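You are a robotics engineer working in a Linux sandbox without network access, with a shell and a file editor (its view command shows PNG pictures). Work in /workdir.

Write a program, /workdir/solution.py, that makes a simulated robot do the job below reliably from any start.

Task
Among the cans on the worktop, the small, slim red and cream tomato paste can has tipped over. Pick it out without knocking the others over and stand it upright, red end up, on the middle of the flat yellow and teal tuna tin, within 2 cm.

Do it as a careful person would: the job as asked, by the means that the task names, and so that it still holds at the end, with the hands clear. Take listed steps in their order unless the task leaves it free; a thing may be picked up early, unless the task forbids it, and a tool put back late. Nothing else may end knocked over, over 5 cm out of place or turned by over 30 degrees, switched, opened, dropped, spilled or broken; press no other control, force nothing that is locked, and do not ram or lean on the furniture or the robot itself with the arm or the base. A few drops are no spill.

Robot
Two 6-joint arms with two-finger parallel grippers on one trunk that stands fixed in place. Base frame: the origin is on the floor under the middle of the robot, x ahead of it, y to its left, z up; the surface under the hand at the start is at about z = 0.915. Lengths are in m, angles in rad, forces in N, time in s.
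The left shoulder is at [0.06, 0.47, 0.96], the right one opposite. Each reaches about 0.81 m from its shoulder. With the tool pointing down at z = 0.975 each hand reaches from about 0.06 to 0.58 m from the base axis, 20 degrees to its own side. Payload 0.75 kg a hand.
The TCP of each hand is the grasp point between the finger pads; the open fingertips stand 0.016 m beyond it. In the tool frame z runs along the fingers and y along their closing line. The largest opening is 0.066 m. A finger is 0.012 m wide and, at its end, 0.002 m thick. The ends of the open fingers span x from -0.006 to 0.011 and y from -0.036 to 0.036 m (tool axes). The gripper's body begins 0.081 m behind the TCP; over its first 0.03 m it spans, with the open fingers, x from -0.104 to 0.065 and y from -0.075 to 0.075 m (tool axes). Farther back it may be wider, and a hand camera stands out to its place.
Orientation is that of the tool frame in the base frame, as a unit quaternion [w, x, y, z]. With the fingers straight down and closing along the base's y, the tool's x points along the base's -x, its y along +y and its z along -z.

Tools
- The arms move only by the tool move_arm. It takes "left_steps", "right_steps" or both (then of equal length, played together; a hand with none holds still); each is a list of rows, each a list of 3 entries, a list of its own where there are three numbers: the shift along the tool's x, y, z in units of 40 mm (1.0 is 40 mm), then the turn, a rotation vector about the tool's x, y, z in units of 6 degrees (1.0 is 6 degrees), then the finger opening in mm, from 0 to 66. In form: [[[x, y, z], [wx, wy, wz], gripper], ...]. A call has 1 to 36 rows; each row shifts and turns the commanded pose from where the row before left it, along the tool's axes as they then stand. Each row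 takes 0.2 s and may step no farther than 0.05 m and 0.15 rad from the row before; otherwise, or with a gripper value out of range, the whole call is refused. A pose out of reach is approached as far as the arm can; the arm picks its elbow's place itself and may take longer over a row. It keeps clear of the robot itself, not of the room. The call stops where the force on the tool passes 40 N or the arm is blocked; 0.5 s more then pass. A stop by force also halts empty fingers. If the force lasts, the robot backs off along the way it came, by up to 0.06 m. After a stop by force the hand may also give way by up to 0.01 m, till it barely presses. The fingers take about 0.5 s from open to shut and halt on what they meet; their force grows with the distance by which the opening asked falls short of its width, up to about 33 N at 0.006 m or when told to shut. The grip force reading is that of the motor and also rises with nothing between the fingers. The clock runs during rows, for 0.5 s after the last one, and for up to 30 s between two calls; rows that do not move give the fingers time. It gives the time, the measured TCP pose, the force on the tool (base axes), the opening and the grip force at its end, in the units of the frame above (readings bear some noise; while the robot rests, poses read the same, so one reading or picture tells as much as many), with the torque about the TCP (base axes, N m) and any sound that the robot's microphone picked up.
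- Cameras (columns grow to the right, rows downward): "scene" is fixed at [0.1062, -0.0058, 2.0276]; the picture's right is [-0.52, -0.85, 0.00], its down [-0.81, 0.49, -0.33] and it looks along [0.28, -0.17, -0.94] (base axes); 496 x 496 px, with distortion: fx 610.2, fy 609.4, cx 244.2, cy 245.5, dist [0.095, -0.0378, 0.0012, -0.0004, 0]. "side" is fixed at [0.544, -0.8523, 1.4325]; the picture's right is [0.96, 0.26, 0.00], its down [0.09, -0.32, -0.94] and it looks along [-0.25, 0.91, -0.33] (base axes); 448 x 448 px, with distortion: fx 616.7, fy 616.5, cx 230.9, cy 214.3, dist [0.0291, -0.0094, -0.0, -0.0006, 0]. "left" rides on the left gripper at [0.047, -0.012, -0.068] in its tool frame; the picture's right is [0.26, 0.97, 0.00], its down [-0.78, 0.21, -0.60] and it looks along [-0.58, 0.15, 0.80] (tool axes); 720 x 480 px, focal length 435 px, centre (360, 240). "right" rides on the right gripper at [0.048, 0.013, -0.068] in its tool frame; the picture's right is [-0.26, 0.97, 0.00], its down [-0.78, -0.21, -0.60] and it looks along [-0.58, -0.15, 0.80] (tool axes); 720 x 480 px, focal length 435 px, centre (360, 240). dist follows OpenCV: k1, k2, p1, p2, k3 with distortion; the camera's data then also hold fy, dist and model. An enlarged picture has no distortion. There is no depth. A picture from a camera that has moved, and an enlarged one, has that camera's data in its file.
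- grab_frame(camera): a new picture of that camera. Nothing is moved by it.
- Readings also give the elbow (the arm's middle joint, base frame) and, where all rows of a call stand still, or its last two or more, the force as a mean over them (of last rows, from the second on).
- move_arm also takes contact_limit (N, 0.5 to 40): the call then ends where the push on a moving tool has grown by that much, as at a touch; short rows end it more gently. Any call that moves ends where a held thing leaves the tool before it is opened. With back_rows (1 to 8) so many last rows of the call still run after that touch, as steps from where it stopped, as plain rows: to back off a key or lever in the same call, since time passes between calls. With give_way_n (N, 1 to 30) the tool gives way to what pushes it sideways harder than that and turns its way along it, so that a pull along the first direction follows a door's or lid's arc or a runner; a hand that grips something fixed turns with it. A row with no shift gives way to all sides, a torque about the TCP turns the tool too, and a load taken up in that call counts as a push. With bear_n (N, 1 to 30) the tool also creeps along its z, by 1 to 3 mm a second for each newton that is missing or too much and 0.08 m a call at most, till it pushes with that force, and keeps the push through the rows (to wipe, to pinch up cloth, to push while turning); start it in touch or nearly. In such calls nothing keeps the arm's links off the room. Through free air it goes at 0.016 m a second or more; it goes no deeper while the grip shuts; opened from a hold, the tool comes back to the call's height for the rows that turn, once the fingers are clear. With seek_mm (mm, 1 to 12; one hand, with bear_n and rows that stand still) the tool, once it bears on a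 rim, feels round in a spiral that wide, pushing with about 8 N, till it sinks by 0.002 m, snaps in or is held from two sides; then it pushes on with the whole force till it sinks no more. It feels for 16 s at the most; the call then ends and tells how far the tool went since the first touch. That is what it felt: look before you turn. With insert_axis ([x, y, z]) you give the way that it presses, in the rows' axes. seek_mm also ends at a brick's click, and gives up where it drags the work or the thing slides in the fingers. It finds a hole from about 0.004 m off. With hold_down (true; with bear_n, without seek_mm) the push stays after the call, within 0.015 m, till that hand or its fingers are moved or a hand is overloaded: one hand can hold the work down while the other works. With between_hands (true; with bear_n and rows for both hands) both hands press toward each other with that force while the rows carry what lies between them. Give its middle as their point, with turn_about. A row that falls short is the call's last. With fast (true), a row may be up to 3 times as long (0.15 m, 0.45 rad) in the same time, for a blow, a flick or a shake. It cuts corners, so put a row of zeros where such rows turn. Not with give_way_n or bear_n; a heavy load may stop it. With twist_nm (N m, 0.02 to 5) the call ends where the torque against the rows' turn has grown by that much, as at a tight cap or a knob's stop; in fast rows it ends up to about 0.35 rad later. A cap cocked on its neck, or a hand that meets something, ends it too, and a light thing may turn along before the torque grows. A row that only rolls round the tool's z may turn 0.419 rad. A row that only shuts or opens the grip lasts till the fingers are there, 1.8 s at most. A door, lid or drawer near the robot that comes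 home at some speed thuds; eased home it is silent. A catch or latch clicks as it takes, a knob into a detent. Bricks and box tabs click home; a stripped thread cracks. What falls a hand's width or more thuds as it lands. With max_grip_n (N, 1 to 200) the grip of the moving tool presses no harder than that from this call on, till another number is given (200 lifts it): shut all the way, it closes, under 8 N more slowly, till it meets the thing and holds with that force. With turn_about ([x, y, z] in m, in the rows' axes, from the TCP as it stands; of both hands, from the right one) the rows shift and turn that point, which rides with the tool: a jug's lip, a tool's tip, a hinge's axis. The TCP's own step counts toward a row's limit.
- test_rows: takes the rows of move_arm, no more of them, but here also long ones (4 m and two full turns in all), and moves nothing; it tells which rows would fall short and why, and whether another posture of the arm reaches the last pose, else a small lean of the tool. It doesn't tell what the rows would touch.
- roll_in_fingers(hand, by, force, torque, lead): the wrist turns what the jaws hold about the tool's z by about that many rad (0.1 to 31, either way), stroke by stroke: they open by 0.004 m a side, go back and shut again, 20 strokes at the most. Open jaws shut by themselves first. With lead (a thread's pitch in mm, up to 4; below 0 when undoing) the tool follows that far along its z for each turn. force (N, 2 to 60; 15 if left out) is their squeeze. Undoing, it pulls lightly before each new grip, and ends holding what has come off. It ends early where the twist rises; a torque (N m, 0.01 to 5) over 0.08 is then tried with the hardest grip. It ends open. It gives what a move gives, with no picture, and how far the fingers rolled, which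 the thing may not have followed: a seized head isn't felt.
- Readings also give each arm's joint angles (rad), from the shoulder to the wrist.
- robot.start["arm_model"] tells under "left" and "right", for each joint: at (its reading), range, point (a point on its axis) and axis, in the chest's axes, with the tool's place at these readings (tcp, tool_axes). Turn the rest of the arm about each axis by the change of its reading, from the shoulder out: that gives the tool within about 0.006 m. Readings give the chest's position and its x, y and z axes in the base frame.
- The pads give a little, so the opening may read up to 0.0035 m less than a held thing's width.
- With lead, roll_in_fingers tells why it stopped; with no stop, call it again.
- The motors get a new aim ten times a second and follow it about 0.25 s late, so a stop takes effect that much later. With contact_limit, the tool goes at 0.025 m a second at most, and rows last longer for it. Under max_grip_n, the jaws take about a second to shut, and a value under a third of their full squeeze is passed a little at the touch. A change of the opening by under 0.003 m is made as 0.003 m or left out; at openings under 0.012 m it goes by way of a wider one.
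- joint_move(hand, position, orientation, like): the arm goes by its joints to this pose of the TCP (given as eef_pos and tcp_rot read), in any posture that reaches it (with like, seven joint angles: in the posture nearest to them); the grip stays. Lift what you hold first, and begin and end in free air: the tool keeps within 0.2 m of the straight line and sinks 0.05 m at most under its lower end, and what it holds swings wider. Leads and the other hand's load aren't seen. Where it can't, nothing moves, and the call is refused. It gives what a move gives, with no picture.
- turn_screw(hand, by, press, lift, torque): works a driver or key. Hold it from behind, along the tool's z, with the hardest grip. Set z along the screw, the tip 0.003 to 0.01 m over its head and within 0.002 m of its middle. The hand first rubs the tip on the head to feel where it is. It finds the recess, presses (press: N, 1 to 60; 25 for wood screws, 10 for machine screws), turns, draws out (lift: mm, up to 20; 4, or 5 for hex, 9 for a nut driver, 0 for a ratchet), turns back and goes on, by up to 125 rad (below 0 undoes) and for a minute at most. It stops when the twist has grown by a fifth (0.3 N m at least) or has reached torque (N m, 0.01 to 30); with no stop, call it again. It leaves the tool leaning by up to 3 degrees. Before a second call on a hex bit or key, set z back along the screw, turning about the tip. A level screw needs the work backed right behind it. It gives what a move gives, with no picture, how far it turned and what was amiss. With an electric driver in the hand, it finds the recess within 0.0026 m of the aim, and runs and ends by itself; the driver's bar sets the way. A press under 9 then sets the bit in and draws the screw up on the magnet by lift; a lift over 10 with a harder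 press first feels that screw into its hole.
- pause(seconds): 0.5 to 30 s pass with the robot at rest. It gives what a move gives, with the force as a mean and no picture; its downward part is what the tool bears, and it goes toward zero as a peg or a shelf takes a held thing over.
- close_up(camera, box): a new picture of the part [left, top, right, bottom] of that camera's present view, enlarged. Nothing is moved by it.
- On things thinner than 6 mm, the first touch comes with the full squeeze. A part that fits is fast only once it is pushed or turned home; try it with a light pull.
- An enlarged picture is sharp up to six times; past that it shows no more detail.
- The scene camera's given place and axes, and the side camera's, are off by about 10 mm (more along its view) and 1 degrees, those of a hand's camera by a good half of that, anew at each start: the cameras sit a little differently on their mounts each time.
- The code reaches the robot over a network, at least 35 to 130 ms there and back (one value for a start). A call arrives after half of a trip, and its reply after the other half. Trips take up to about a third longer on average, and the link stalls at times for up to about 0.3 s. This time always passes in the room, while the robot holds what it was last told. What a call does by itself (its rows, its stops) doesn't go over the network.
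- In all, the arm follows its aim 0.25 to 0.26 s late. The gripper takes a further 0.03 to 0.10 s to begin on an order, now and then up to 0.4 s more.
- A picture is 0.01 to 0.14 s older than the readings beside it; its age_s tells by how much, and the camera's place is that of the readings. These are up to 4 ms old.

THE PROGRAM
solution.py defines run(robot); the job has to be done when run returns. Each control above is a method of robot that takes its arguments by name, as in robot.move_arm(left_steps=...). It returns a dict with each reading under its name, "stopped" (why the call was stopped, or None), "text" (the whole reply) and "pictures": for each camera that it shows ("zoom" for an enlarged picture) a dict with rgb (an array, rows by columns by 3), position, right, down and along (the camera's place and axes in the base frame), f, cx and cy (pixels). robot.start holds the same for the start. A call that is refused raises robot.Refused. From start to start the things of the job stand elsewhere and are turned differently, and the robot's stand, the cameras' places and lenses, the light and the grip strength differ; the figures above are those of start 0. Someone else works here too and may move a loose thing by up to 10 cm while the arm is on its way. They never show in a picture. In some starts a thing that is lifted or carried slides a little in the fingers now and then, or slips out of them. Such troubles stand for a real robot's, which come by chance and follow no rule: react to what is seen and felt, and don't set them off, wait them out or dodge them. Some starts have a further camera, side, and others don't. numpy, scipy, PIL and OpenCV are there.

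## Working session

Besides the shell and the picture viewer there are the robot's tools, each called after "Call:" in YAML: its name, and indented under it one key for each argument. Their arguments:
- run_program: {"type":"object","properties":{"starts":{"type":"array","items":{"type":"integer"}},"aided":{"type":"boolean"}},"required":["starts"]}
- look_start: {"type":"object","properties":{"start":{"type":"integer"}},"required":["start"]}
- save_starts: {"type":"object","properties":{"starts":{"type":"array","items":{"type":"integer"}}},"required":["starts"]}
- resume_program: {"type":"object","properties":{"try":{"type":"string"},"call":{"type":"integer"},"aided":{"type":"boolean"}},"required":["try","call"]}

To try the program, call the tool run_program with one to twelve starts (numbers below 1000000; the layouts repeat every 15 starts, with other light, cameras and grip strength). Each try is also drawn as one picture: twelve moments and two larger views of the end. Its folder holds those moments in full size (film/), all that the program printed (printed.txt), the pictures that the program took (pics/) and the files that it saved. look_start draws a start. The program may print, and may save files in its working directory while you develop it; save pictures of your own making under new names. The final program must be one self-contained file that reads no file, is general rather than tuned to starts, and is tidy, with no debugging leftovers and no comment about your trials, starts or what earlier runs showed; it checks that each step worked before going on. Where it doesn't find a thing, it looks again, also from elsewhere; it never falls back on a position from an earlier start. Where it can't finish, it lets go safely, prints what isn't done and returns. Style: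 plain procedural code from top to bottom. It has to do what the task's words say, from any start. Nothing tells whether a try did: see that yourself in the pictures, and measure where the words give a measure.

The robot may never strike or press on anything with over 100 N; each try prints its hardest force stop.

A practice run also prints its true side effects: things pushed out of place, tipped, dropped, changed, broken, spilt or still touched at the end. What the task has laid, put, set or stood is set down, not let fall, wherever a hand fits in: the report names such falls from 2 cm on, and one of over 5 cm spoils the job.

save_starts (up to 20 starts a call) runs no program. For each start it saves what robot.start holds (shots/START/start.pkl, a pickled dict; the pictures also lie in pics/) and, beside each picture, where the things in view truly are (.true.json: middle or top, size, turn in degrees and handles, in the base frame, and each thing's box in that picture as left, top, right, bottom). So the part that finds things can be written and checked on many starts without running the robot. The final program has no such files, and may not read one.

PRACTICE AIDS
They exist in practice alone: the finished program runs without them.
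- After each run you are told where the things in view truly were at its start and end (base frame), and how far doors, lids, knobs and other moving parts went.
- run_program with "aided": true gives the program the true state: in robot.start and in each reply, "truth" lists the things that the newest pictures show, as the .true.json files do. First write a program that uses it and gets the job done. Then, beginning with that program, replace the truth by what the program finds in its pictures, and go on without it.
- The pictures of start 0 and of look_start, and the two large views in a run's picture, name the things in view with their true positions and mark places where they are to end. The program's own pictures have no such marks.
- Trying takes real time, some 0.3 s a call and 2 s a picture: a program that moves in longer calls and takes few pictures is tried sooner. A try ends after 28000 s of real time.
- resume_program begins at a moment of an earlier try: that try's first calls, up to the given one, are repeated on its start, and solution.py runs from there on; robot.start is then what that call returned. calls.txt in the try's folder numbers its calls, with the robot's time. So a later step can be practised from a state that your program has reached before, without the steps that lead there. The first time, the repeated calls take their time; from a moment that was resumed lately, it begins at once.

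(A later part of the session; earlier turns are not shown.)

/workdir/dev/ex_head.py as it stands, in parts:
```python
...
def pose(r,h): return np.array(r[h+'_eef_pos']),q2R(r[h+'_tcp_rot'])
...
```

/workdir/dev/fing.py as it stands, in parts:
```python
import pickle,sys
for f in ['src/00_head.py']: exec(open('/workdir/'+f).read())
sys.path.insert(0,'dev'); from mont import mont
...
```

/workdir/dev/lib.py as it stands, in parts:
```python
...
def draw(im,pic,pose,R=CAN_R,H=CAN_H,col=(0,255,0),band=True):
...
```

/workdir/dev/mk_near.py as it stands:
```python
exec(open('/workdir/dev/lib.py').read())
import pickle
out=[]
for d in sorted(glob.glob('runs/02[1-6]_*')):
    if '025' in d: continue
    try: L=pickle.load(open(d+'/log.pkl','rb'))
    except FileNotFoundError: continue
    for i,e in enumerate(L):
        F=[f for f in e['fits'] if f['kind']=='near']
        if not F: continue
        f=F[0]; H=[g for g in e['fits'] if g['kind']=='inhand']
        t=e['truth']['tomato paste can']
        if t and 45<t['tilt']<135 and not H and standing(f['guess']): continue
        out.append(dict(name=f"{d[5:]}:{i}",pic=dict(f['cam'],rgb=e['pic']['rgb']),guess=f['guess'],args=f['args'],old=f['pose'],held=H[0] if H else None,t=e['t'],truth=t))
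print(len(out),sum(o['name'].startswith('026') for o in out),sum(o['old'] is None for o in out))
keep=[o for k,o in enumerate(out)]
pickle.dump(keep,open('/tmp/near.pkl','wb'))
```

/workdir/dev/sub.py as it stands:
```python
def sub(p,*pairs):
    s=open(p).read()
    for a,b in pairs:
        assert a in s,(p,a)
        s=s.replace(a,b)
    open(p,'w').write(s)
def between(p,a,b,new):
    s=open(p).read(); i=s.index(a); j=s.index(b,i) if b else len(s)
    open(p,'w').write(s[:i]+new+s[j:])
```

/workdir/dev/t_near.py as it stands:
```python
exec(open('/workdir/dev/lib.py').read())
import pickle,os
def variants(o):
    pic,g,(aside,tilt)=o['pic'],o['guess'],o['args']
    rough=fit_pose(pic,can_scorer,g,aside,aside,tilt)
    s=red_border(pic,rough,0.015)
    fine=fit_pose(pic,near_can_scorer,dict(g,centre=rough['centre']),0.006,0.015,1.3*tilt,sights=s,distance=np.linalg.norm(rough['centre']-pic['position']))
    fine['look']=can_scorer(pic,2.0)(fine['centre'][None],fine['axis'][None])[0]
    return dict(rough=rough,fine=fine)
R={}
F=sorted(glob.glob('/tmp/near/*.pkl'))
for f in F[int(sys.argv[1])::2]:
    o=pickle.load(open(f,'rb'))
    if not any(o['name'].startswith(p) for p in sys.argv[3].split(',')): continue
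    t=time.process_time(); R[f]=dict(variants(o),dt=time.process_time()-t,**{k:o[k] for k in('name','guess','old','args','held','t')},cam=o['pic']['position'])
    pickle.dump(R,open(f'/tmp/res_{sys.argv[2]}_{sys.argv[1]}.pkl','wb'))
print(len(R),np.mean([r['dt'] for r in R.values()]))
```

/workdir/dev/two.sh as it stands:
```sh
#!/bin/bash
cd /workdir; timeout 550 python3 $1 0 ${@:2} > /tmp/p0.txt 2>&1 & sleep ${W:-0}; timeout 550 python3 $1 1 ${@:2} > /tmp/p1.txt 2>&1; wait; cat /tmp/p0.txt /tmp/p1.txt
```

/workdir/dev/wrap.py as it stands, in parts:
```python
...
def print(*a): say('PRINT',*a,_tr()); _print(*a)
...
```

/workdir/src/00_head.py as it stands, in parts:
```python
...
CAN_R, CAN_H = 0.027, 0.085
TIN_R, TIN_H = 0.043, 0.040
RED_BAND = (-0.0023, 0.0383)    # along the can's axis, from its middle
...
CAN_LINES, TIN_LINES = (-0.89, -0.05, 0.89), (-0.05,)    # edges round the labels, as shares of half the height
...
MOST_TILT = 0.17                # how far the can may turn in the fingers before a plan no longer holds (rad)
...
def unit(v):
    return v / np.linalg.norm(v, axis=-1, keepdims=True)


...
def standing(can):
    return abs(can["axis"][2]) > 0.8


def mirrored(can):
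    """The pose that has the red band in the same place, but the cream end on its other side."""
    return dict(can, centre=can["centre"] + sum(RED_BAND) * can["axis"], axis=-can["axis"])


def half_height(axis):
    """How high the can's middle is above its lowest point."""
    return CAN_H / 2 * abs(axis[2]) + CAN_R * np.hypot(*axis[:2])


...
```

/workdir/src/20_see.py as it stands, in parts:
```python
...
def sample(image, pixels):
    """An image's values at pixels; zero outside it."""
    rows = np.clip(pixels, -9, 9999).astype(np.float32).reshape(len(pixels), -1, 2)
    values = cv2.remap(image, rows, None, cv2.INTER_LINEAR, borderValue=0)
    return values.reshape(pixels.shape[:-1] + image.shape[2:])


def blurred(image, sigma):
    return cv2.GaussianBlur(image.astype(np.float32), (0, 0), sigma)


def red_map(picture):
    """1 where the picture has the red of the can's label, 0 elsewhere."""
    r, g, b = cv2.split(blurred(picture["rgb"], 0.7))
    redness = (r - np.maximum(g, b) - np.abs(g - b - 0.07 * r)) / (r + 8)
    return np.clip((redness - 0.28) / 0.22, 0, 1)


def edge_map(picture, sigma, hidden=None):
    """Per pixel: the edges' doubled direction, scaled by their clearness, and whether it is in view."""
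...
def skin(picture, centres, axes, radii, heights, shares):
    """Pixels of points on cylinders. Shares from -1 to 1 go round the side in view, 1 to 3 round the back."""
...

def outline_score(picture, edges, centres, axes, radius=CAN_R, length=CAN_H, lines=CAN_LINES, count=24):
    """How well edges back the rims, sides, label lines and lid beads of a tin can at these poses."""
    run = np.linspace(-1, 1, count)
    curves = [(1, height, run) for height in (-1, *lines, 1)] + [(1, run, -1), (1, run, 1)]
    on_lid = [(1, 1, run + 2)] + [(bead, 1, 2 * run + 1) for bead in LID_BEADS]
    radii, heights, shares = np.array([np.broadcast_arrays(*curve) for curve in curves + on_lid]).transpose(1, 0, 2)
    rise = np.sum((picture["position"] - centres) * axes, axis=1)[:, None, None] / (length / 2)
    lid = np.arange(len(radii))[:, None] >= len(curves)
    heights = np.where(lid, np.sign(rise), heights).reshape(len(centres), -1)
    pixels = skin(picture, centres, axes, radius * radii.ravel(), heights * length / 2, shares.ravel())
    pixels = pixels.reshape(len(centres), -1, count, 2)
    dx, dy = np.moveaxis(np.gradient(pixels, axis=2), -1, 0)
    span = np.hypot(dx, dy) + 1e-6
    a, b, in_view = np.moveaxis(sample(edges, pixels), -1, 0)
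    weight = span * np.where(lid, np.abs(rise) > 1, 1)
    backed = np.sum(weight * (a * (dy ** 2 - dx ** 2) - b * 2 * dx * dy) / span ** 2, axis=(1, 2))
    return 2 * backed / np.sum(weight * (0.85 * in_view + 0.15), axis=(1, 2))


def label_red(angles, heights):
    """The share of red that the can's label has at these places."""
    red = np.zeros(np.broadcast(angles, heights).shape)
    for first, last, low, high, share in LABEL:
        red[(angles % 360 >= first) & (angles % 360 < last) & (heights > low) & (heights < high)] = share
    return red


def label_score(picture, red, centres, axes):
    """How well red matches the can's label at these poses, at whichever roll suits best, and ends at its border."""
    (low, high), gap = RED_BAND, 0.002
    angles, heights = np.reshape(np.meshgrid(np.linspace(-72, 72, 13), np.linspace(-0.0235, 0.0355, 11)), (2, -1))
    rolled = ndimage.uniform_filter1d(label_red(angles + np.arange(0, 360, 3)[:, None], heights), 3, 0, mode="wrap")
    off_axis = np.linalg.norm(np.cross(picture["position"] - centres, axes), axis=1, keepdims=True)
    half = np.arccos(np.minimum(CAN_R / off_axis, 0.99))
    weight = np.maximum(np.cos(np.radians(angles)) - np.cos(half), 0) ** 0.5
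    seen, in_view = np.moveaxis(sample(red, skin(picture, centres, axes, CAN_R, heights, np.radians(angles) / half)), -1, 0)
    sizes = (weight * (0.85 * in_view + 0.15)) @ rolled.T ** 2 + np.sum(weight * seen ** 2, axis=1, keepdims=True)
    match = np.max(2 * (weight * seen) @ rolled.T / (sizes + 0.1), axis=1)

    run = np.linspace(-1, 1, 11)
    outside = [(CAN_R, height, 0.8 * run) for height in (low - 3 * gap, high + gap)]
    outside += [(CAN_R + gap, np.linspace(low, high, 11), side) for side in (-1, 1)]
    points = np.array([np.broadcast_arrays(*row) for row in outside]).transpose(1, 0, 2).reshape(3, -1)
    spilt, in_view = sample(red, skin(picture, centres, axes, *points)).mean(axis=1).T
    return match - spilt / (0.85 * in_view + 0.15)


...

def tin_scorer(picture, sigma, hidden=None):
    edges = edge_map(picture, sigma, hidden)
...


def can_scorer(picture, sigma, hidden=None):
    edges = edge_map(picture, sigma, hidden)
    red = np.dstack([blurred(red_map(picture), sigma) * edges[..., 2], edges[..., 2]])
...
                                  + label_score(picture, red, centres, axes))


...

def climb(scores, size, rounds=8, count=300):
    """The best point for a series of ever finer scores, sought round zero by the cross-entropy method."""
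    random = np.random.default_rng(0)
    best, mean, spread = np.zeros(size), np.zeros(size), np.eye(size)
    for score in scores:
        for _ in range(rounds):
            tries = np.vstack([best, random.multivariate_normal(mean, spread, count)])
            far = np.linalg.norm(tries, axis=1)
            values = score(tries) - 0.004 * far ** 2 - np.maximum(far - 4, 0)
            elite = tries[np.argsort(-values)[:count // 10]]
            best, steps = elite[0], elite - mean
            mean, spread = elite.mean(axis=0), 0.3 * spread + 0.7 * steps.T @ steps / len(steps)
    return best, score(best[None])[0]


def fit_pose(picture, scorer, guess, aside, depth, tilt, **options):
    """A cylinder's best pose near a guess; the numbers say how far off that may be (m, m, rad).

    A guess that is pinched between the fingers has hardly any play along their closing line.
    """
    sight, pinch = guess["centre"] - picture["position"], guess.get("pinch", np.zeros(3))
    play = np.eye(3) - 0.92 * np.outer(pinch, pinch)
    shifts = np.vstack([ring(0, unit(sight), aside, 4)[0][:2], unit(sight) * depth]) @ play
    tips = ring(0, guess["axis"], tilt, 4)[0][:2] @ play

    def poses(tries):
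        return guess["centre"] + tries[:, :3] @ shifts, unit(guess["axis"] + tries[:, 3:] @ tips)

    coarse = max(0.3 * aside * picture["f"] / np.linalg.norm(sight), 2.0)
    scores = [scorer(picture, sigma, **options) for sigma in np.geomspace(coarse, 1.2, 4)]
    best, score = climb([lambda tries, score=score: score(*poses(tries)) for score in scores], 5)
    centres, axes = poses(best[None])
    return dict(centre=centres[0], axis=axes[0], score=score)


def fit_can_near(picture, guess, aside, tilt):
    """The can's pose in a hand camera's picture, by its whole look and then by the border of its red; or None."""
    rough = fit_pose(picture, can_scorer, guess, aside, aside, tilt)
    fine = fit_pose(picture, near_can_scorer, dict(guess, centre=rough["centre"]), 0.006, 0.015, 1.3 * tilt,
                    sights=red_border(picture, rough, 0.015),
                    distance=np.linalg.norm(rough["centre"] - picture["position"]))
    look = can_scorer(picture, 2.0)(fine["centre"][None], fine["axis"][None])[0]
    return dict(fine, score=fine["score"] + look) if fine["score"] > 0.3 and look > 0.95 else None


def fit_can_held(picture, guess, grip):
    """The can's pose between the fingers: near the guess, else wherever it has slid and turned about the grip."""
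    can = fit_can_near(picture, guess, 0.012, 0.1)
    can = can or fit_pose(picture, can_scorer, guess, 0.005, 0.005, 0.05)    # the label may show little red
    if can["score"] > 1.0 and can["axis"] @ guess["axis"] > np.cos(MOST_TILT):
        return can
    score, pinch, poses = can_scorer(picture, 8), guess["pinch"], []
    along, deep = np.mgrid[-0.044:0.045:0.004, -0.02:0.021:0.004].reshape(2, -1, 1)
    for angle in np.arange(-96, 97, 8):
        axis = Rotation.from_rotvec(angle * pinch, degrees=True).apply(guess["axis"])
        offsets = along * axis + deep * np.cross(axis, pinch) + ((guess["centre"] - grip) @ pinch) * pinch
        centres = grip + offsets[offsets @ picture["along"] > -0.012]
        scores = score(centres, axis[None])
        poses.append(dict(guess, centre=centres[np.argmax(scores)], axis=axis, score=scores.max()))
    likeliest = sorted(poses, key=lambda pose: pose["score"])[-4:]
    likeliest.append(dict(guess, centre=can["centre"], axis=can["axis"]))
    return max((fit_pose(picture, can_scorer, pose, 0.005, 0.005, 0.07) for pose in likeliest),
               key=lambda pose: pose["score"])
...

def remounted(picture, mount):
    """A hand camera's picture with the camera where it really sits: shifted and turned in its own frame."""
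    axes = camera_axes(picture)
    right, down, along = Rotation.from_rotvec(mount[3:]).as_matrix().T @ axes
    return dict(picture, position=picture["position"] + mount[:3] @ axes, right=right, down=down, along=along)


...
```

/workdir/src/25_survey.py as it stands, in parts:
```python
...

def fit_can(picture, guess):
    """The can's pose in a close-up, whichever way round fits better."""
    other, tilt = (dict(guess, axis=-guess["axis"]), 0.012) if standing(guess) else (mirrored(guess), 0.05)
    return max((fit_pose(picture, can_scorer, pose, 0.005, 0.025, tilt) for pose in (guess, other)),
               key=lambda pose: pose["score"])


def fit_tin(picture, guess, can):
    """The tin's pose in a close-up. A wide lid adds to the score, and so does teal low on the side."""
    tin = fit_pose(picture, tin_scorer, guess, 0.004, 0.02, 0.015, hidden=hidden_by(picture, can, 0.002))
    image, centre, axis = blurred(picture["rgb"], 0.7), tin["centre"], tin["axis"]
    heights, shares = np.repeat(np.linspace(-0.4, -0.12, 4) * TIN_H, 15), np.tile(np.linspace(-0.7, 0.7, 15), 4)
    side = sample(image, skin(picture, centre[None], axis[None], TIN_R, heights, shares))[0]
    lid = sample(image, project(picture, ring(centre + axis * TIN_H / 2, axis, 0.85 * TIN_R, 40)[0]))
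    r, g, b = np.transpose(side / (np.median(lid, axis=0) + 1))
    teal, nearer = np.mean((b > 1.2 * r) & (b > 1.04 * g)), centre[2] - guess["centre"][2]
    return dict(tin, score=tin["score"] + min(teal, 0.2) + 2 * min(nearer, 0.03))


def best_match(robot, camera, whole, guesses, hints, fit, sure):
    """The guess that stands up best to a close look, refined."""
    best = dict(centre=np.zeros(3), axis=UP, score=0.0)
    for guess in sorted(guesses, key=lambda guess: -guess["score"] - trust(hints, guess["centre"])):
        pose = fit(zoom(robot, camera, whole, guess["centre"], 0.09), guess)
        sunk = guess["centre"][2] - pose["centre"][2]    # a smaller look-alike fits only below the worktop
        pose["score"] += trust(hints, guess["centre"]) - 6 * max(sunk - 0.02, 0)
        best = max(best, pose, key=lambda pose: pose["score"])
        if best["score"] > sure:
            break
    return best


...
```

View /workdir/pics/m.png

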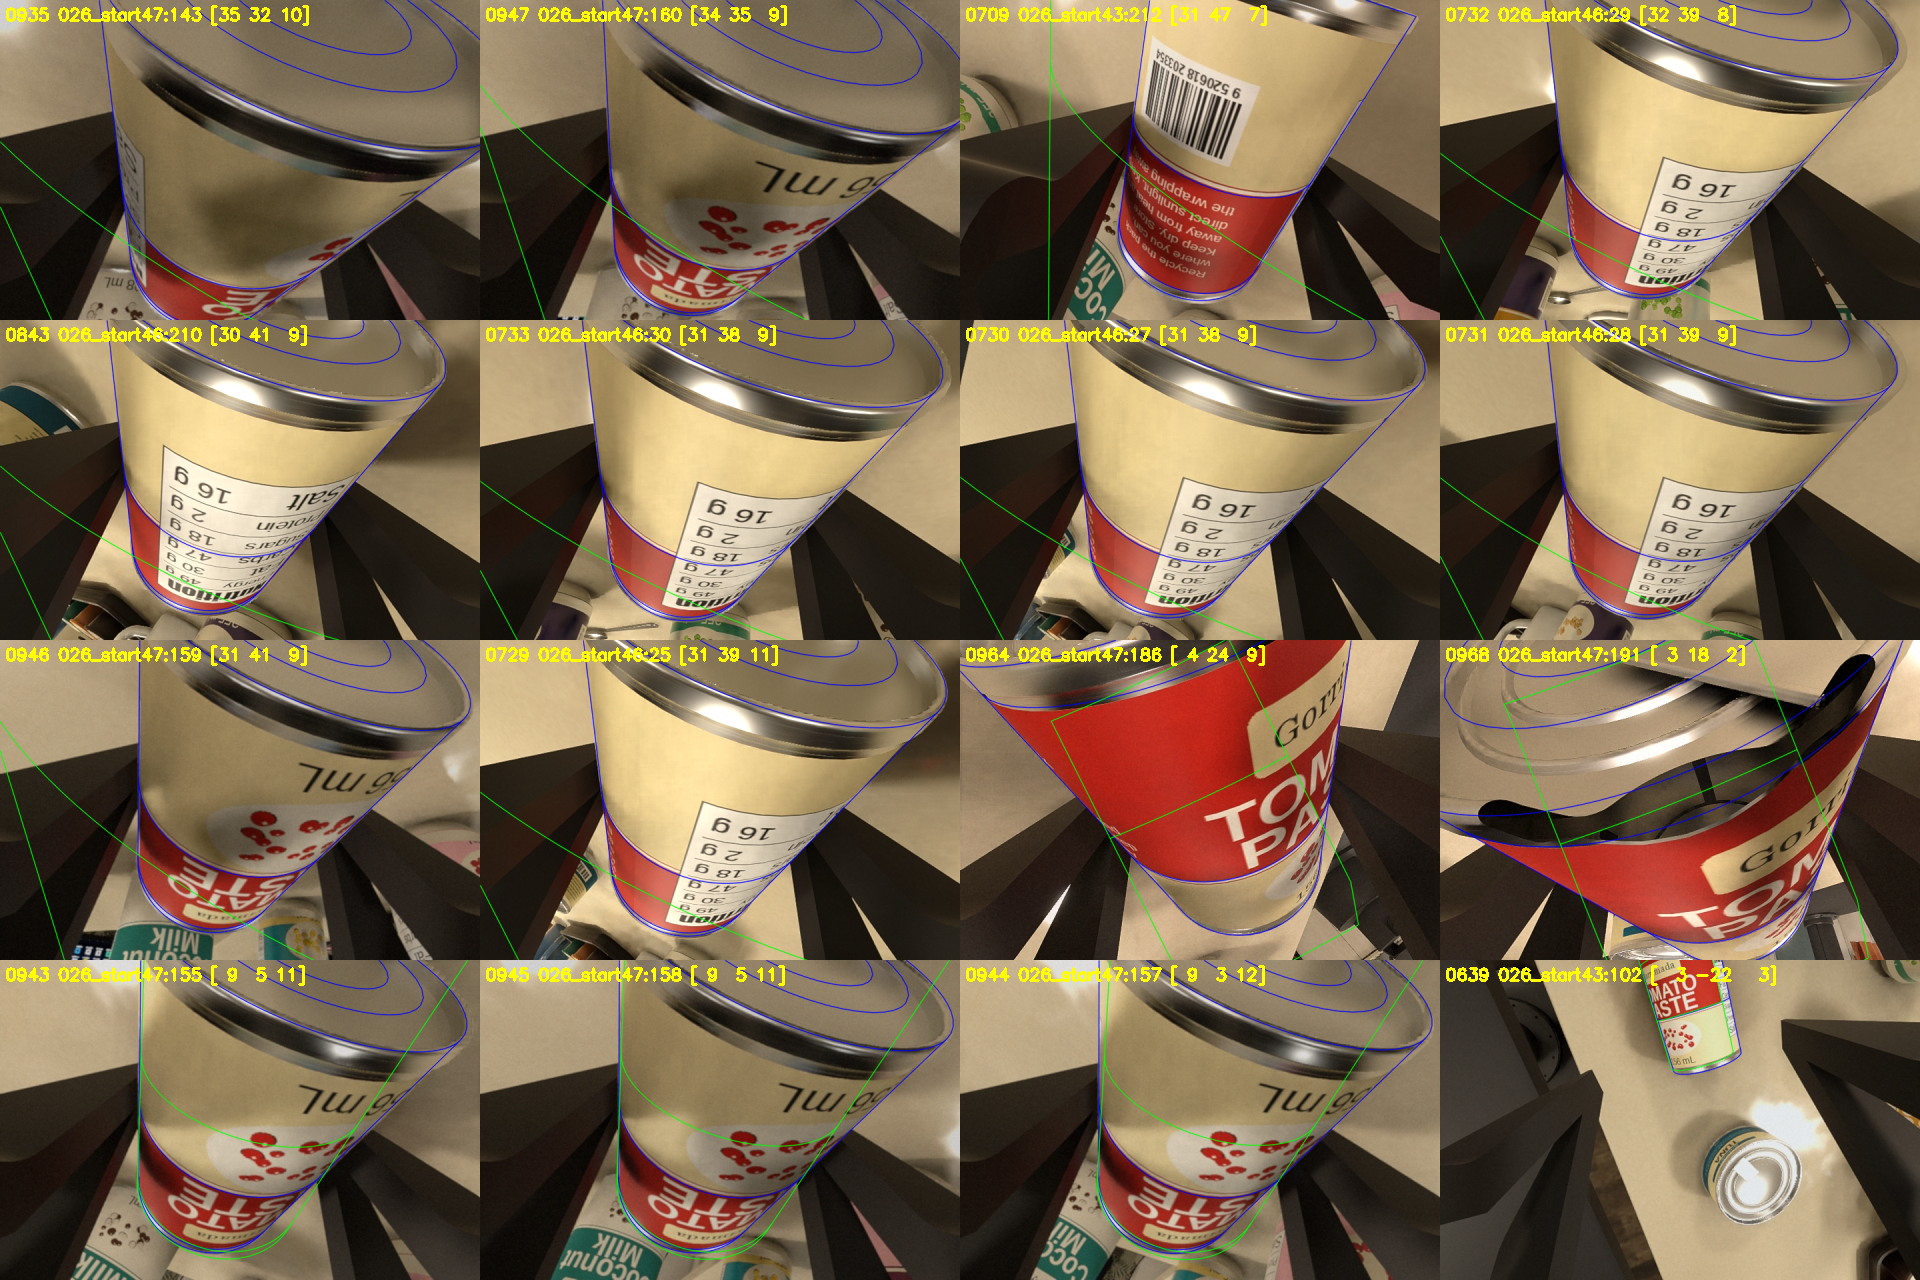

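```bash
cd /workdir
cp -r src src_bak6
python3 - <<'E'
exec(open('dev/sub.py').read())
between('src/20_see.py','def label_score','def tin_scorer','''def label_score(picture, red, gap, centres, axes):
    """How well red matches the can's label at these poses, at whichever roll suits best.

    The label is probed all over, and a small gap inside and outside the border of its red band.
    """
    (low, high), across = RED_BAND, np.linspace(-0.82, 0.82, 12)
    along = [-0.02, -0.012, low - gap, *np.linspace(low + gap, high - gap, 8), high + gap]
    shares, heights = np.reshape(np.meshgrid([-1, *across, 1], along), (2, -1))
    beside = np.abs(shares) == 1
    off_axis = np.linalg.norm(np.cross(picture["position"] - centres, axes), axis=1, keepdims=True)
    half = np.degrees(np.arccos(np.minimum(CAN_R / off_axis, 1)))
    rolled = label_red(shares * np.median(half) + np.arange(0, 360, 3)[:, None], heights) * ~beside
    rolled = ndimage.uniform_filter1d(rolled, 3, axis=0, mode="wrap")
    pixels = skin(picture, centres, axes, CAN_R + gap * beside, heights, shares)
    seen, in_view = np.moveaxis(sample(red, pixels), -1, 0)
    weight = np.where(beside | (np.abs(heights - low) < 1.1 * gap) | (np.abs(heights - high) < 1.1 * gap), WB, 1.0)
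    weight = np.where(np.abs(shares) == 0.82, WB, weight)
    sizes = (weight * (0.85 * in_view + 0.15)) @ rolled.T ** 2 + np.sum(weight * seen ** 2, axis=1, keepdims=True)
    return np.max(2 * (weight * seen) @ rolled.T / sizes, axis=1)


WB, WL = 3.0, 1.0


''')
between('src/20_see.py','def can_scorer','def climb','''def can_scorer(picture, sigma, where):
    """Scores poses of the can near a place; sigma says how many pixels they may be off."""
    edges = edge_map(picture, sigma)
    red = np.dstack([blurred(red_map(picture), sigma), edges[..., 2]])
    gap = np.clip(GAP * sigma * np.linalg.norm(where - picture["position"]) / picture["f"], 0.0006, 0.004)
    return lambda centres, axes: (outline_score(picture, edges, centres, axes)
                                  + WL * label_score(picture, red, gap, centres, axes))


GAP = 1.3


''')
sub('src/20_see.py',("scorer(picture, sigma, **options) for sigma","scorer(picture, sigma, guess[\"centre\"], **options) for sigma"),
 ("def tin_scorer(picture, sigma, hidden=None):","def tin_scorer(picture, sigma, where=None, hidden=None):"))
between('dev/t_near.py','def variants','R={}','''def variants(o):
    global WB,WL
    pic,g,(aside,tilt)=o['pic'],o['guess'],o['args']; out={}
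    for name,WB,WL in eval(os.environ['V']):
        out[name]=fit_pose(pic,can_scorer,g,aside,aside,tilt)
    return out
''')
E
cat > dev/c2_near.py <<'E'
exec(open('/workdir/dev/lib.py').read())
import pickle
def load(t):
    R={}
    for p in (0,1): R.update(pickle.load(open(f'/tmp/res_{t}_{p}.pkl','rb')))
    return R
R=load('a')
for t in sys.argv[1:]:
    for k,v in load(t).items(): R.setdefault(k,{}).update(v)
def err(a,b,cam):
    d=a['centre']-b['centre']; s=unit(b['centre']-cam); return np.linalg.norm(d-(d@s)*s)*1000,d@s*1000,np.degrees(np.arccos(min(1,a['axis']@b['axis'])))
good=[r for r in R.values() if 'fine' in r and r['fine']['score']>0.6 and r['fine']['look']>1.5]
keys=[k for k in good[0] if isinstance(good[0][k],dict) and 'score' in good[0][k] and k not in('old','held','guess','fine')]
for kind,sel in (('far',lambda r:r['args'][0]>0.0135 and not r['held']),('near',lambda r:r['args'][0]<=0.0135 and not r['held']),('held',lambda r:r['held'])):
    S=[r for r in good if sel(r)]; print(kind,len(S))
    for key in keys:
        E=np.array([err(r[key],r['fine'],r['cam']) for r in S if key in r])
        print('  %-6s'%key,'bias %.1f'%np.median(E[:,1]),'p50',np.percentile(np.abs(E),50,0).round(1),'p90',np.percentile(np.abs(E),90,0).round(1),'max',np.abs(E).max(0).round(1),'score',np.percentile([r[key]['score'] for r in R.values() if key in r and sel(r)],[0,5,50]).round(2))
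E
export OMP_NUM_THREADS=1 OPENBLAS_NUM_THREADS=1; time V="[('b31',3,1),('b33',3,3)]" dev/two.sh dev/t_near.py b 026; python3 dev/c2_near.py b
```

```text
216 1.538725249476852
216 1.5380618297175919
far 60
  rough  bias 1.3 p50 [0.6 2.6 1.7] p90 [1.6 6.1 5.5] max [ 3.8 10.8  8.5] score [1.51 1.57 1.75]
  b31    bias 2.3 p50 [0.5 3.1 1.4] p90 [2.1 8.8 6.6] max [ 5.8 26.8 15.4] score [1.34 1.41 1.7 ]
  b33    bias 2.8 p50 [0.5 3.2 1.2] p90 [1.7 8.4 5.9] max [ 3.3 10.9 10.4] score [2.35 2.74 3.54]
near 109
  rough  bias -0.0 p50 [0.4 0.9 0.9] p90 [1.1 4.  2.9] max [ 3.9 15.  10.3] score [1.22 1.64 1.84]
  b31    bias 0.2 p50 [0.3 0.8 0.6] p90 [1.4 3.8 3.3] max [10.5 37.2 10.2] score [1.29 1.56 1.82]
  b33    bias 0.3 p50 [0.2 0.7 0.5] p90 [1.1 3.8 3. ] max [10.2 37.5 10.4] score [2.8  3.18 3.73]
held 117
  rough  bias -0.1 p50 [0.2 0.2 0.4] p90 [1.2 0.9 1.3] max [3.7 6.  3.7] score [1.45 1.61 1.78]
  b31    bias -0.1 p50 [0.2 0.3 0.4] p90 [0.8 1.8 1.3] max [4.6 8.3 9.1] score [1.34 1.45 1.79]
  b33    bias -0.1 p50 [0.2 0.3 0.4] p90 [1.5 1.9 1.2] max [3.4 8.3 3.8] score [2.7  2.97 3.67]
real	5m43.795s
user	11m0.132s
sys	0m9.187s
```

```bash
cd /workdir && cat > dev/o_near.py <<'E'
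exec(open('/workdir/dev/c2_near.py').read().split("for kind")[0].replace("sys.argv[1:]","sys.argv[1:2]"))
key=sys.argv[2]; bad=[]
for k,r in R.items():
    if key in r and 'fine' in r and r['fine']['score']>0.6 and r['fine']['look']>1.5:
        e=err(r[key],r['fine'],r['cam']); dist=np.linalg.norm(r['guess']['centre']-r['cam']); bad.append((max(e[0]/3,abs(e[1])/50/dist,e[2]/6),k,e))
bad.sort(reverse=True); ims=[]
for _,k,e in bad[:12]:
    r=R[k]; o=pickle.load(open(k,'rb')); im=bgr(o['pic']); pic=o['pic']
    sc=can_scorer(pic,1.2,r['guess']['centre']); f=lambda p: sc(p['centre'][None],p['axis'][None])[0]
    ed=edge_map(pic,1.2); fo=lambda p: outline_score(pic,ed,p['centre'][None],p['axis'][None])[0]
    print(k[-8:-4],np.round(e,1),'found %.2f (%.2f) fine %.2f (%.2f)'%(f(r[key]),fo(r[key]),f(r['fine']),fo(r['fine'])),r['args'])
    for kk,c in((key,(255,0,0)),('fine',(0,255,0))): draw(im,pic,r[kk],col=c)
    im=cv2.resize(im,(480,320),interpolation=cv2.INTER_AREA); cv2.putText(im,f"{k[-8:-4]} {np.round(e).astype(int)}",(5,20),0,0.55,(0,255,255),2); ims.append(im)
cv2.imwrite('pics/m.png',np.vstack([np.hstack(ims[i:i+4]) for i in range(0,len(ims),4)]))
E
python3 dev/o_near.py b b31
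```

```text
0803 [10.5 37.2  6.1] found 1.29 (0.50) fine 1.96 (0.97) (0.009, 0.06)
0806 [ 9.6 33.5  0.3] found 1.58 (0.80) fine 1.96 (0.97) (0.009, 0.06)
0867 [ 5.8 26.8 15.4] found 1.44 (0.61) fine 1.57 (0.68) (0.022, 0.06)
0834 [3.4 8.3 3.8] found 1.39 (0.57) fine 1.79 (0.84) (0.012, 0.1)
0833 [3.3 8.1 3.6] found 1.39 (0.56) fine 1.80 (0.87) (0.012, 0.1)
0801 [ 3.8 14.6 11.9] found 1.71 (0.85) fine 1.64 (0.73) (0.015, 0.06)
0836 [3.1 7.7 3.1] found 1.38 (0.56) fine 1.80 (0.88) (0.012, 0.1)
0835 [3.2 7.5 2.9] found 1.40 (0.57) fine 1.78 (0.86) (0.012, 0.1)
0837 [3.1 7.4 2.7] found 1.37 (0.54) fine 1.81 (0.89) (0.012, 0.1)
0793 [  5.2 -15.8  10. ] found 1.81 (0.85) fine 1.52 (0.63) (0.009, 0.06)
0711 [ 3.9 -2.4 10.2] found 1.61 (0.78) fine 1.83 (0.85) (0.009, 0.06)
0790 [4.6 6.3 9.1] found 1.41 (0.61) fine 1.66 (0.69) (0.012, 0.1)
```

View /workdir/pics/m.png

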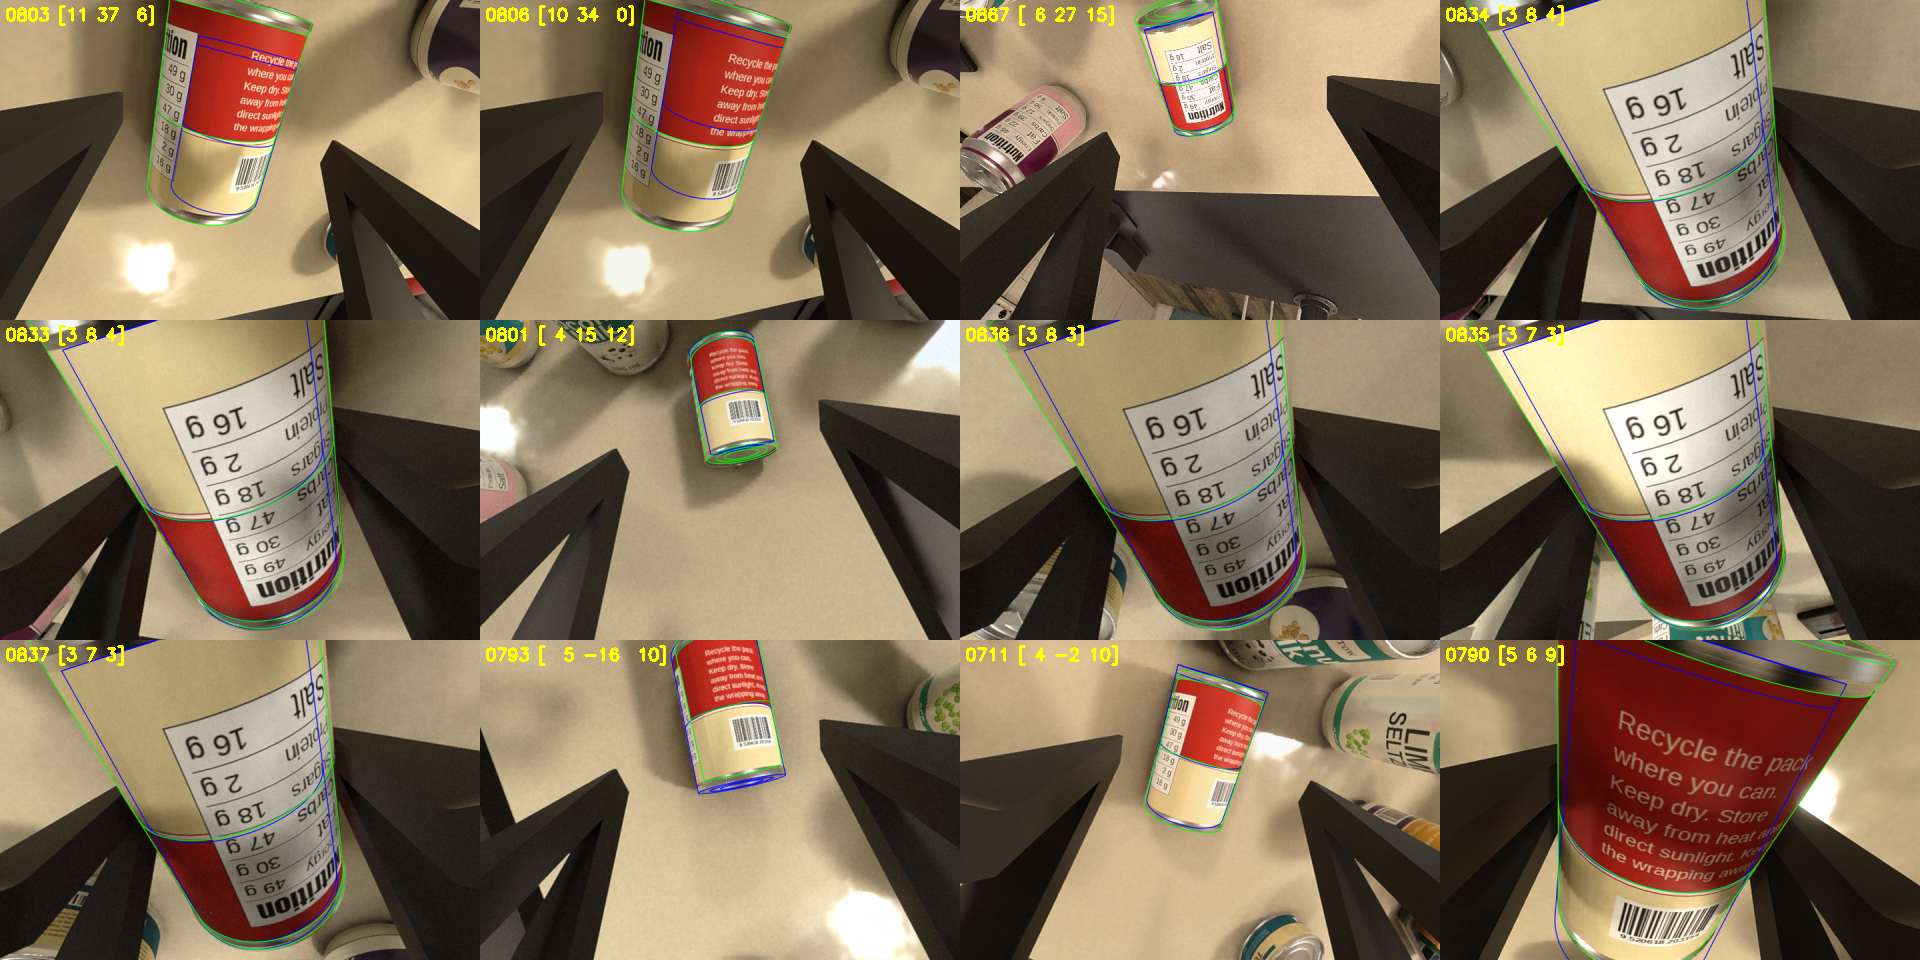

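```bash
cd /workdir && python3 - <<'E'
exec(open('dev/sub.py').read())
between('src/20_see.py','    weight = np.where(beside','WB, WL =','''    weight = np.where((np.abs(shares) > 0.8) | (np.abs(np.abs(heights - (low + high) / 2) - (high - low) / 2) < 1.1 * gap), WB, 1.0)
    contrast = weight * (rolled - np.average(rolled, 1, weight)[:, None])
    return np.max((seen * in_view) @ contrast.T / ((0.85 * in_view + 0.15) @ (contrast * rolled).T), axis=1)


''')
between('dev/t_near.py','def variants','R={}','''def variants(o):
    global WB,WL
    pic,g,(aside,tilt)=o['pic'],o['guess'],o['args']; out={}
    for name,WB,WL in eval(os.environ['V']):
        a=out[name]=fit_pose(pic,can_scorer,g,aside,aside,tilt)
        out[name+'+']=fit_pose(pic,can_scorer,dict(g,centre=a['centre']),0.003,0.06*np.linalg.norm(a['centre']-pic['position']),1.3*tilt)
    return out
''')
sub('dev/t_near.py',("    if not any(","    if int(f[-8:-4])%7>1 and int(f[-8:-4]) not in (803,806,867,834,833,801,836,793,711,790,935,947,709,732,843,964,968,943,639,642,802,805): continue\n    if not any("))
E
export OMP_NUM_THREADS=1 OPENBLAS_NUM_THREADS=1; time V="[('c11',1,1),('c31',3,1),('c32',3,2)]" dev/two.sh dev/t_near.py c 026; python3 dev/c2_near.py c
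```

```text
69 4.4411359250579725
73 4.5390911463972605
far 60
  rough  bias 1.3 p50 [0.6 2.6 1.7] p90 [1.6 6.1 5.5] max [ 3.8 10.8  8.5] score [1.51 1.57 1.75]
near 109
  rough  bias -0.0 p50 [0.4 0.9 0.9] p90 [1.1 4.  2.9] max [ 3.9 15.  10.3] score [1.22 1.64 1.84]
held 117
  rough  bias -0.1 p50 [0.2 0.2 0.4] p90 [1.2 0.9 1.3] max [3.7 6.  3.7] score [1.45 1.61 1.78]
real	5m39.355s
user	10m31.558s
sys	0m8.617s
```

```bash
cd /workdir && sed -i "s/^good=\[r for r in R.values() if 'fine' in r/good=[r for k,r in R.items() if k in load(sys.argv[-1]) and 'fine' in r/; s/^def load(t):/import functools\n@functools.cache\ndef load(t):/" dev/c2_near.py && python3 dev/c2_near.py b c && python3 dev/o_near.py c c31+
```

```text
far 22
  rough  bias 2.2 p50 [0.5 2.9 1.6] p90 [1.2 5.3 2.3] max [ 1.5 10.8  7. ] score [1.51 1.57 1.75]
  b31    bias 2.9 p50 [0.5 2.9 0.9] p90 [ 1.5 14.2  2. ] max [ 5.8 26.8 15.4] score [1.34 1.41 1.7 ]
  b33    bias 3.7 p50 [0.5 3.9 1.1] p90 [1.4 8.8 4.9] max [ 2.2 10.9 10.4] score [2.35 2.74 3.54]
  c11    bias 2.2 p50 [0.6 2.6 1.1] p90 [1.3 6.4 2. ] max [ 5.8 25.8 15.6] score [1.26 1.29 1.57]
  c11+   bias 2.5 p50 [0.5 2.9 0.9] p90 [1.1 6.3 2.1] max [ 1.4 11.   5.5] score [1.26 1.29 1.64]
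  c31    bias 2.7 p50 [0.5 3.1 0.8] p90 [1.3 6.5 1.8] max [ 6.3 27.3 16.8] score [1.17 1.19 1.5 ]
  c31+   bias 2.8 p50 [0.6 3.2 0.9] p90 [1.1 6.6 1.8] max [ 1.4 11.5  5.2] score [1.17 1.19 1.56]
  c32    bias 2.3 p50 [0.6 2.6 0.7] p90 [1.4 6.7 2.2] max [ 6.1 28.1 15.4] score [1.18 1.62 2.17]
  c32+   bias 2.5 p50 [0.6 3.2 0.6] p90 [1.  7.  1.7] max [ 1.4 11.7  5.6] score [1.59 1.64 2.35]
near 30
  rough  bias 0.0 p50 [0.3 1.3 0.9] p90 [3.4 7.  4.5] max [ 3.9 15.  10.3] score [1.22 1.64 1.84]
  b31    bias 0.2 p50 [0.3 1.3 0.5] p90 [4.1 7.6 6.1] max [10.5 37.2 10.2] score [1.29 1.56 1.82]
  b33    bias 0.3 p50 [0.3 1.4 0.5] p90 [3.7 7.5 5.6] max [10.2 37.5 10.4] score [2.8  3.18 3.73]
  c11    bias 0.1 p50 [0.3 1.4 0.6] p90 [3.7 7.1 6.4] max [ 5.9 16.1 10.3] score [1.1  1.41 1.71]
  c11+   bias 0.0 p50 [0.3 0.9 0.4] p90 [0.7 4.2 1.4] max [ 5.3 15.7 10.1] score [1.44 1.46 1.76]
  c31    bias 0.3 p50 [0.3 1.1 0.5] p90 [3.7 7.2 6.4] max [ 5.3 16.  10.4] score [1.02 1.38 1.65]
  c31+   bias 0.1 p50 [0.2 0.7 0.4] p90 [0.7 4.2 1.1] max [ 5.3 15.7 10.1] score [1.38 1.39 1.7 ]
  c32    bias 0.4 p50 [0.3 1.3 0.5] p90 [1.8 6.9 1.7] max [ 5.1 16.   9.7] score [1.83 1.96 2.53]
  c32+   bias 0.2 p50 [0.2 0.5 0.4] p90 [0.6 4.2 1. ] max [ 5.4 15.6 10.3] score [1.96 2.04 2.59]
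held 40
  rough  bias -0.1 p50 [0.2 0.2 0.5] p90 [1.3 1.2 1.5] max [3.7 5.9 3.7] score [1.45 1.61 1.78]
  b31    bias -0.0 p50 [0.2 0.3 0.5] p90 [1.9 2.4 3.1] max [4.6 8.3 9.1] score [1.34 1.45 1.79]
  b33    bias -0.1 p50 [0.2 0.3 0.4] p90 [1.8 2.3 2.9] max [3.4 8.3 3.8] score [2.7  2.97 3.67]
  c11    bias -0.1 p50 [0.2 0.2 0.4] p90 [1.3 1.8 3. ] max [3.4 8.4 4. ] score [1.24 1.32 1.72]
  c11+   bias -0.1 p50 [0.2 0.2 0.4] p90 [0.5 1.1 1. ] max [1.7 1.9 3.7] score [1.29 1.36 1.76]
  c31    bias -0.1 p50 [0.2 0.3 0.4] p90 [1.5 1.7 3.1] max [3.4 8.4 4.5] score [1.13 1.24 1.72]
  c31+   bias -0.1 p50 [0.2 0.2 0.4] p90 [0.7 1.7 1.3] max [3.3 6.9 3.7] score [1.11 1.27 1.73]
  c32    bias -0.1 p50 [0.2 0.2 0.4] p90 [1.7 2.  3.2] max [3.3 8.4 4.8] score [1.67 1.79 2.59]
  c32+   bias -0.1 p50 [0.2 0.2 0.3] p90 [0.7 1.6 1. ] max [1.7 2.  3.7] score [1.76 1.94 2.64]Traceback (most recent call last):
  File "/workdir/dev/o_near.py", line 1, in <module>
    exec(open('/workdir/dev/c2_near.py').read().split("for kind")[0].replace("sys.argv[1:]","sys.argv[1:2]"))
    ~~~~^^^^^^^^^^^^^^^^^^^^^^^^^^^^^^^^^^^^^^^^^^^^^^^^^^^^^^^^^^^^^^^^^^^^^^^^^^^^^^^^^^^^^^^^^^^^^^^^^^^^^
  File "<string>", line 14, in <module>
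  File "<string>", line 7, in load
FileNotFoundError: [Errno 2] No such file or directory: '/tmp/res_c31+_0.pkl'
```

```bash
cd /workdir
python3 - <<'E'
exec(open('dev/sub.py').read())
between('src/20_see.py','def label_score','def climb','''def label_score(picture, red, sigma, centres, axes):
    """How well red matches the can's label at these poses, at whichever roll suits best.

    The label is probed all over, and a small gap inside and outside the border of its red band.
    """
    sights, (low, high) = centres - picture["position"], RED_BAND
    gap = np.clip(1.3 * sigma * np.linalg.norm(sights.mean(axis=0)) / picture["f"], 0.0006, 0.004)
    across = [-1, *np.linspace(-0.82, 0.82, 12), 1]
    along = [-0.02, -0.012, low - gap, *np.linspace(low + gap, high - gap, 8), high + gap]
    shares, heights = np.reshape(np.meshgrid(across, along), (2, -1))
    beside = np.abs(shares) == 1
    half = np.arccos(min(CAN_R / np.median(np.linalg.norm(np.cross(sights, axes), axis=1)), 1))
    rolled = label_red(np.degrees(shares * half) + np.arange(0, 360, 3)[:, None], heights) * ~beside
    rolled = ndimage.uniform_filter1d(rolled, 3, axis=0, mode="wrap")
    contrast = rolled - rolled.mean(axis=1, keepdims=True)
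    seen, in_view = np.moveaxis(sample(red, skin(picture, centres, axes, CAN_R + gap * beside, heights, shares)), -1, 0)
    return np.max(seen @ contrast.T / ((0.85 * in_view + 0.15) @ (contrast * rolled).T), axis=1)


def tin_scorer(picture, sigma, hidden=None):
    edges = edge_map(picture, sigma, hidden)
    return lambda centres, axes: outline_score(picture, edges, centres, axes, TIN_R, TIN_H, TIN_LINES)


def can_scorer(picture, sigma):
    edges = edge_map(picture, sigma)
    red = np.dstack([blurred(red_map(picture), sigma), edges[..., 2]])
    return lambda centres, axes: (outline_score(picture, edges, centres, axes, CAN_R, CAN_H, CAN_LINES)
                                  + label_score(picture, red, sigma, centres, axes))


''')
sub('src/20_see.py',("scorer(picture, sigma, guess[\"centre\"], **options) for sigma","scorer(picture, sigma, **options) for sigma"),
("radius=CAN_R, length=CAN_H, lines=CAN_LINES, count=24","radius, length, lines, count=24"))
between('src/20_see.py','def fit_can_near','def remounted','''def fit_can_near(picture, guess, aside, tilt):
    """The can's pose in a hand camera's picture, sought widely and then once more round what was found."""
    rough = fit_pose(picture, can_scorer, guess, aside, aside, tilt)
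    depth = 0.06 * np.linalg.norm(rough["centre"] - picture["position"])
    fine = fit_pose(picture, can_scorer, dict(guess, centre=rough["centre"]), 0.003, depth, 1.3 * tilt)
    return best_of([rough, fine])


def fit_can_held(picture, guess, grip):
    """The can's pose between the fingers: near the guess, else wherever it has slid and turned about the grip."""
    can = fit_can_near(picture, guess, 0.012, 0.1)
    if can["score"] > 1.35 and can["axis"] @ guess["axis"] > np.cos(MOST_TILT):
        return can
    score, pinch, poses = can_scorer(picture, 8), guess["pinch"], []
    along, deep = np.mgrid[-0.044:0.045:0.004, -0.02:0.021:0.004].reshape(2, -1, 1)
    for angle in np.arange(-96, 97, 8):
        axis = Rotation.from_rotvec(angle * pinch, degrees=True).apply(guess["axis"])
        offsets = along * axis + deep * np.cross(axis, pinch) + ((guess["centre"] - grip) @ pinch) * pinch
        centres = grip + offsets[offsets @ picture["along"] > -0.012]
        scores = score(centres, axis[None])
        poses.append(dict(guess, centre=centres[np.argmax(scores)], axis=axis, score=scores.max()))
    likeliest = sorted(poses, key=lambda pose: pose["score"])[-4:] + [dict(guess, **can), guess]
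    fits = [fit_pose(picture, can_scorer, pose, 0.005, 0.005, 0.07) for pose in likeliest]
    return best_of(fits + [dict(guess, score=0.8)])    # if nothing fits, the guess holds


''')
sub('src/20_see.py',("def fit_pose(","""def best_of(poses):
    return max(poses, key=lambda pose: pose["score"])


def fit_pose("""))
between('src/00_head.py','def mirrored','def half_height','''def other_way_round(can):
    """The pose that is easily taken for this one: upside down, or lying with the cream end on the band's other side."""
    return dict(can, centre=can["centre"] + (not standing(can)) * sum(RED_BAND) * can["axis"], axis=-can["axis"])


''')
between('src/25_survey.py','def fit_can(','def fit_tin','''def fit_can(picture, guess):
    """The can's pose in a close-up, whichever way round fits better."""
    tilt = 0.012 if standing(guess) else 0.05
    return best_of(fit_pose(picture, can_scorer, pose, 0.005, 0.025, tilt) for pose in (guess, other_way_round(guess)))


''')
sub('src/25_survey.py',('best = max(best, pose, key=lambda pose: pose["score"])','best = best_of([best, pose])'))
between('dev/t_near.py','def variants','R={}','''def variants(o):
    pic,g,(aside,tilt)=o['pic'],o['guess'],o['args']; out={}
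    if o['held']: out['new']=fit_can_held(pic,g,o['held']['args'][0])
    else: out['new']=fit_can_near(pic,g,aside,tilt)
    if aside>0.0135 and not o['held']:
        out['flip']=fit_can_near(pic,other_way_round(g),aside,tilt)
    return out
''')
sub('dev/t_near.py',("    if int(f[-8:-4])%7>1 and int(f[-8:-4]) not in (803,806,867,834,833,801,836,793,711,790,935,947,709,732,843,964,968,943,639,642,802,805): continue\n",""))
E
sed -i 's/timeout 550/timeout ${T:-550}/g' dev/two.sh; sed -i 's#^cd /workdir;#export OMP_NUM_THREADS=1 OPENBLAS_NUM_THREADS=1; cd /workdir;#' dev/two.sh; T=3000 dev/two.sh dev/t_near.py d 02
```

```text
Still running in the background as job /tmp/bash_jobs.1000/383380c9ccea (pid 7414).
```

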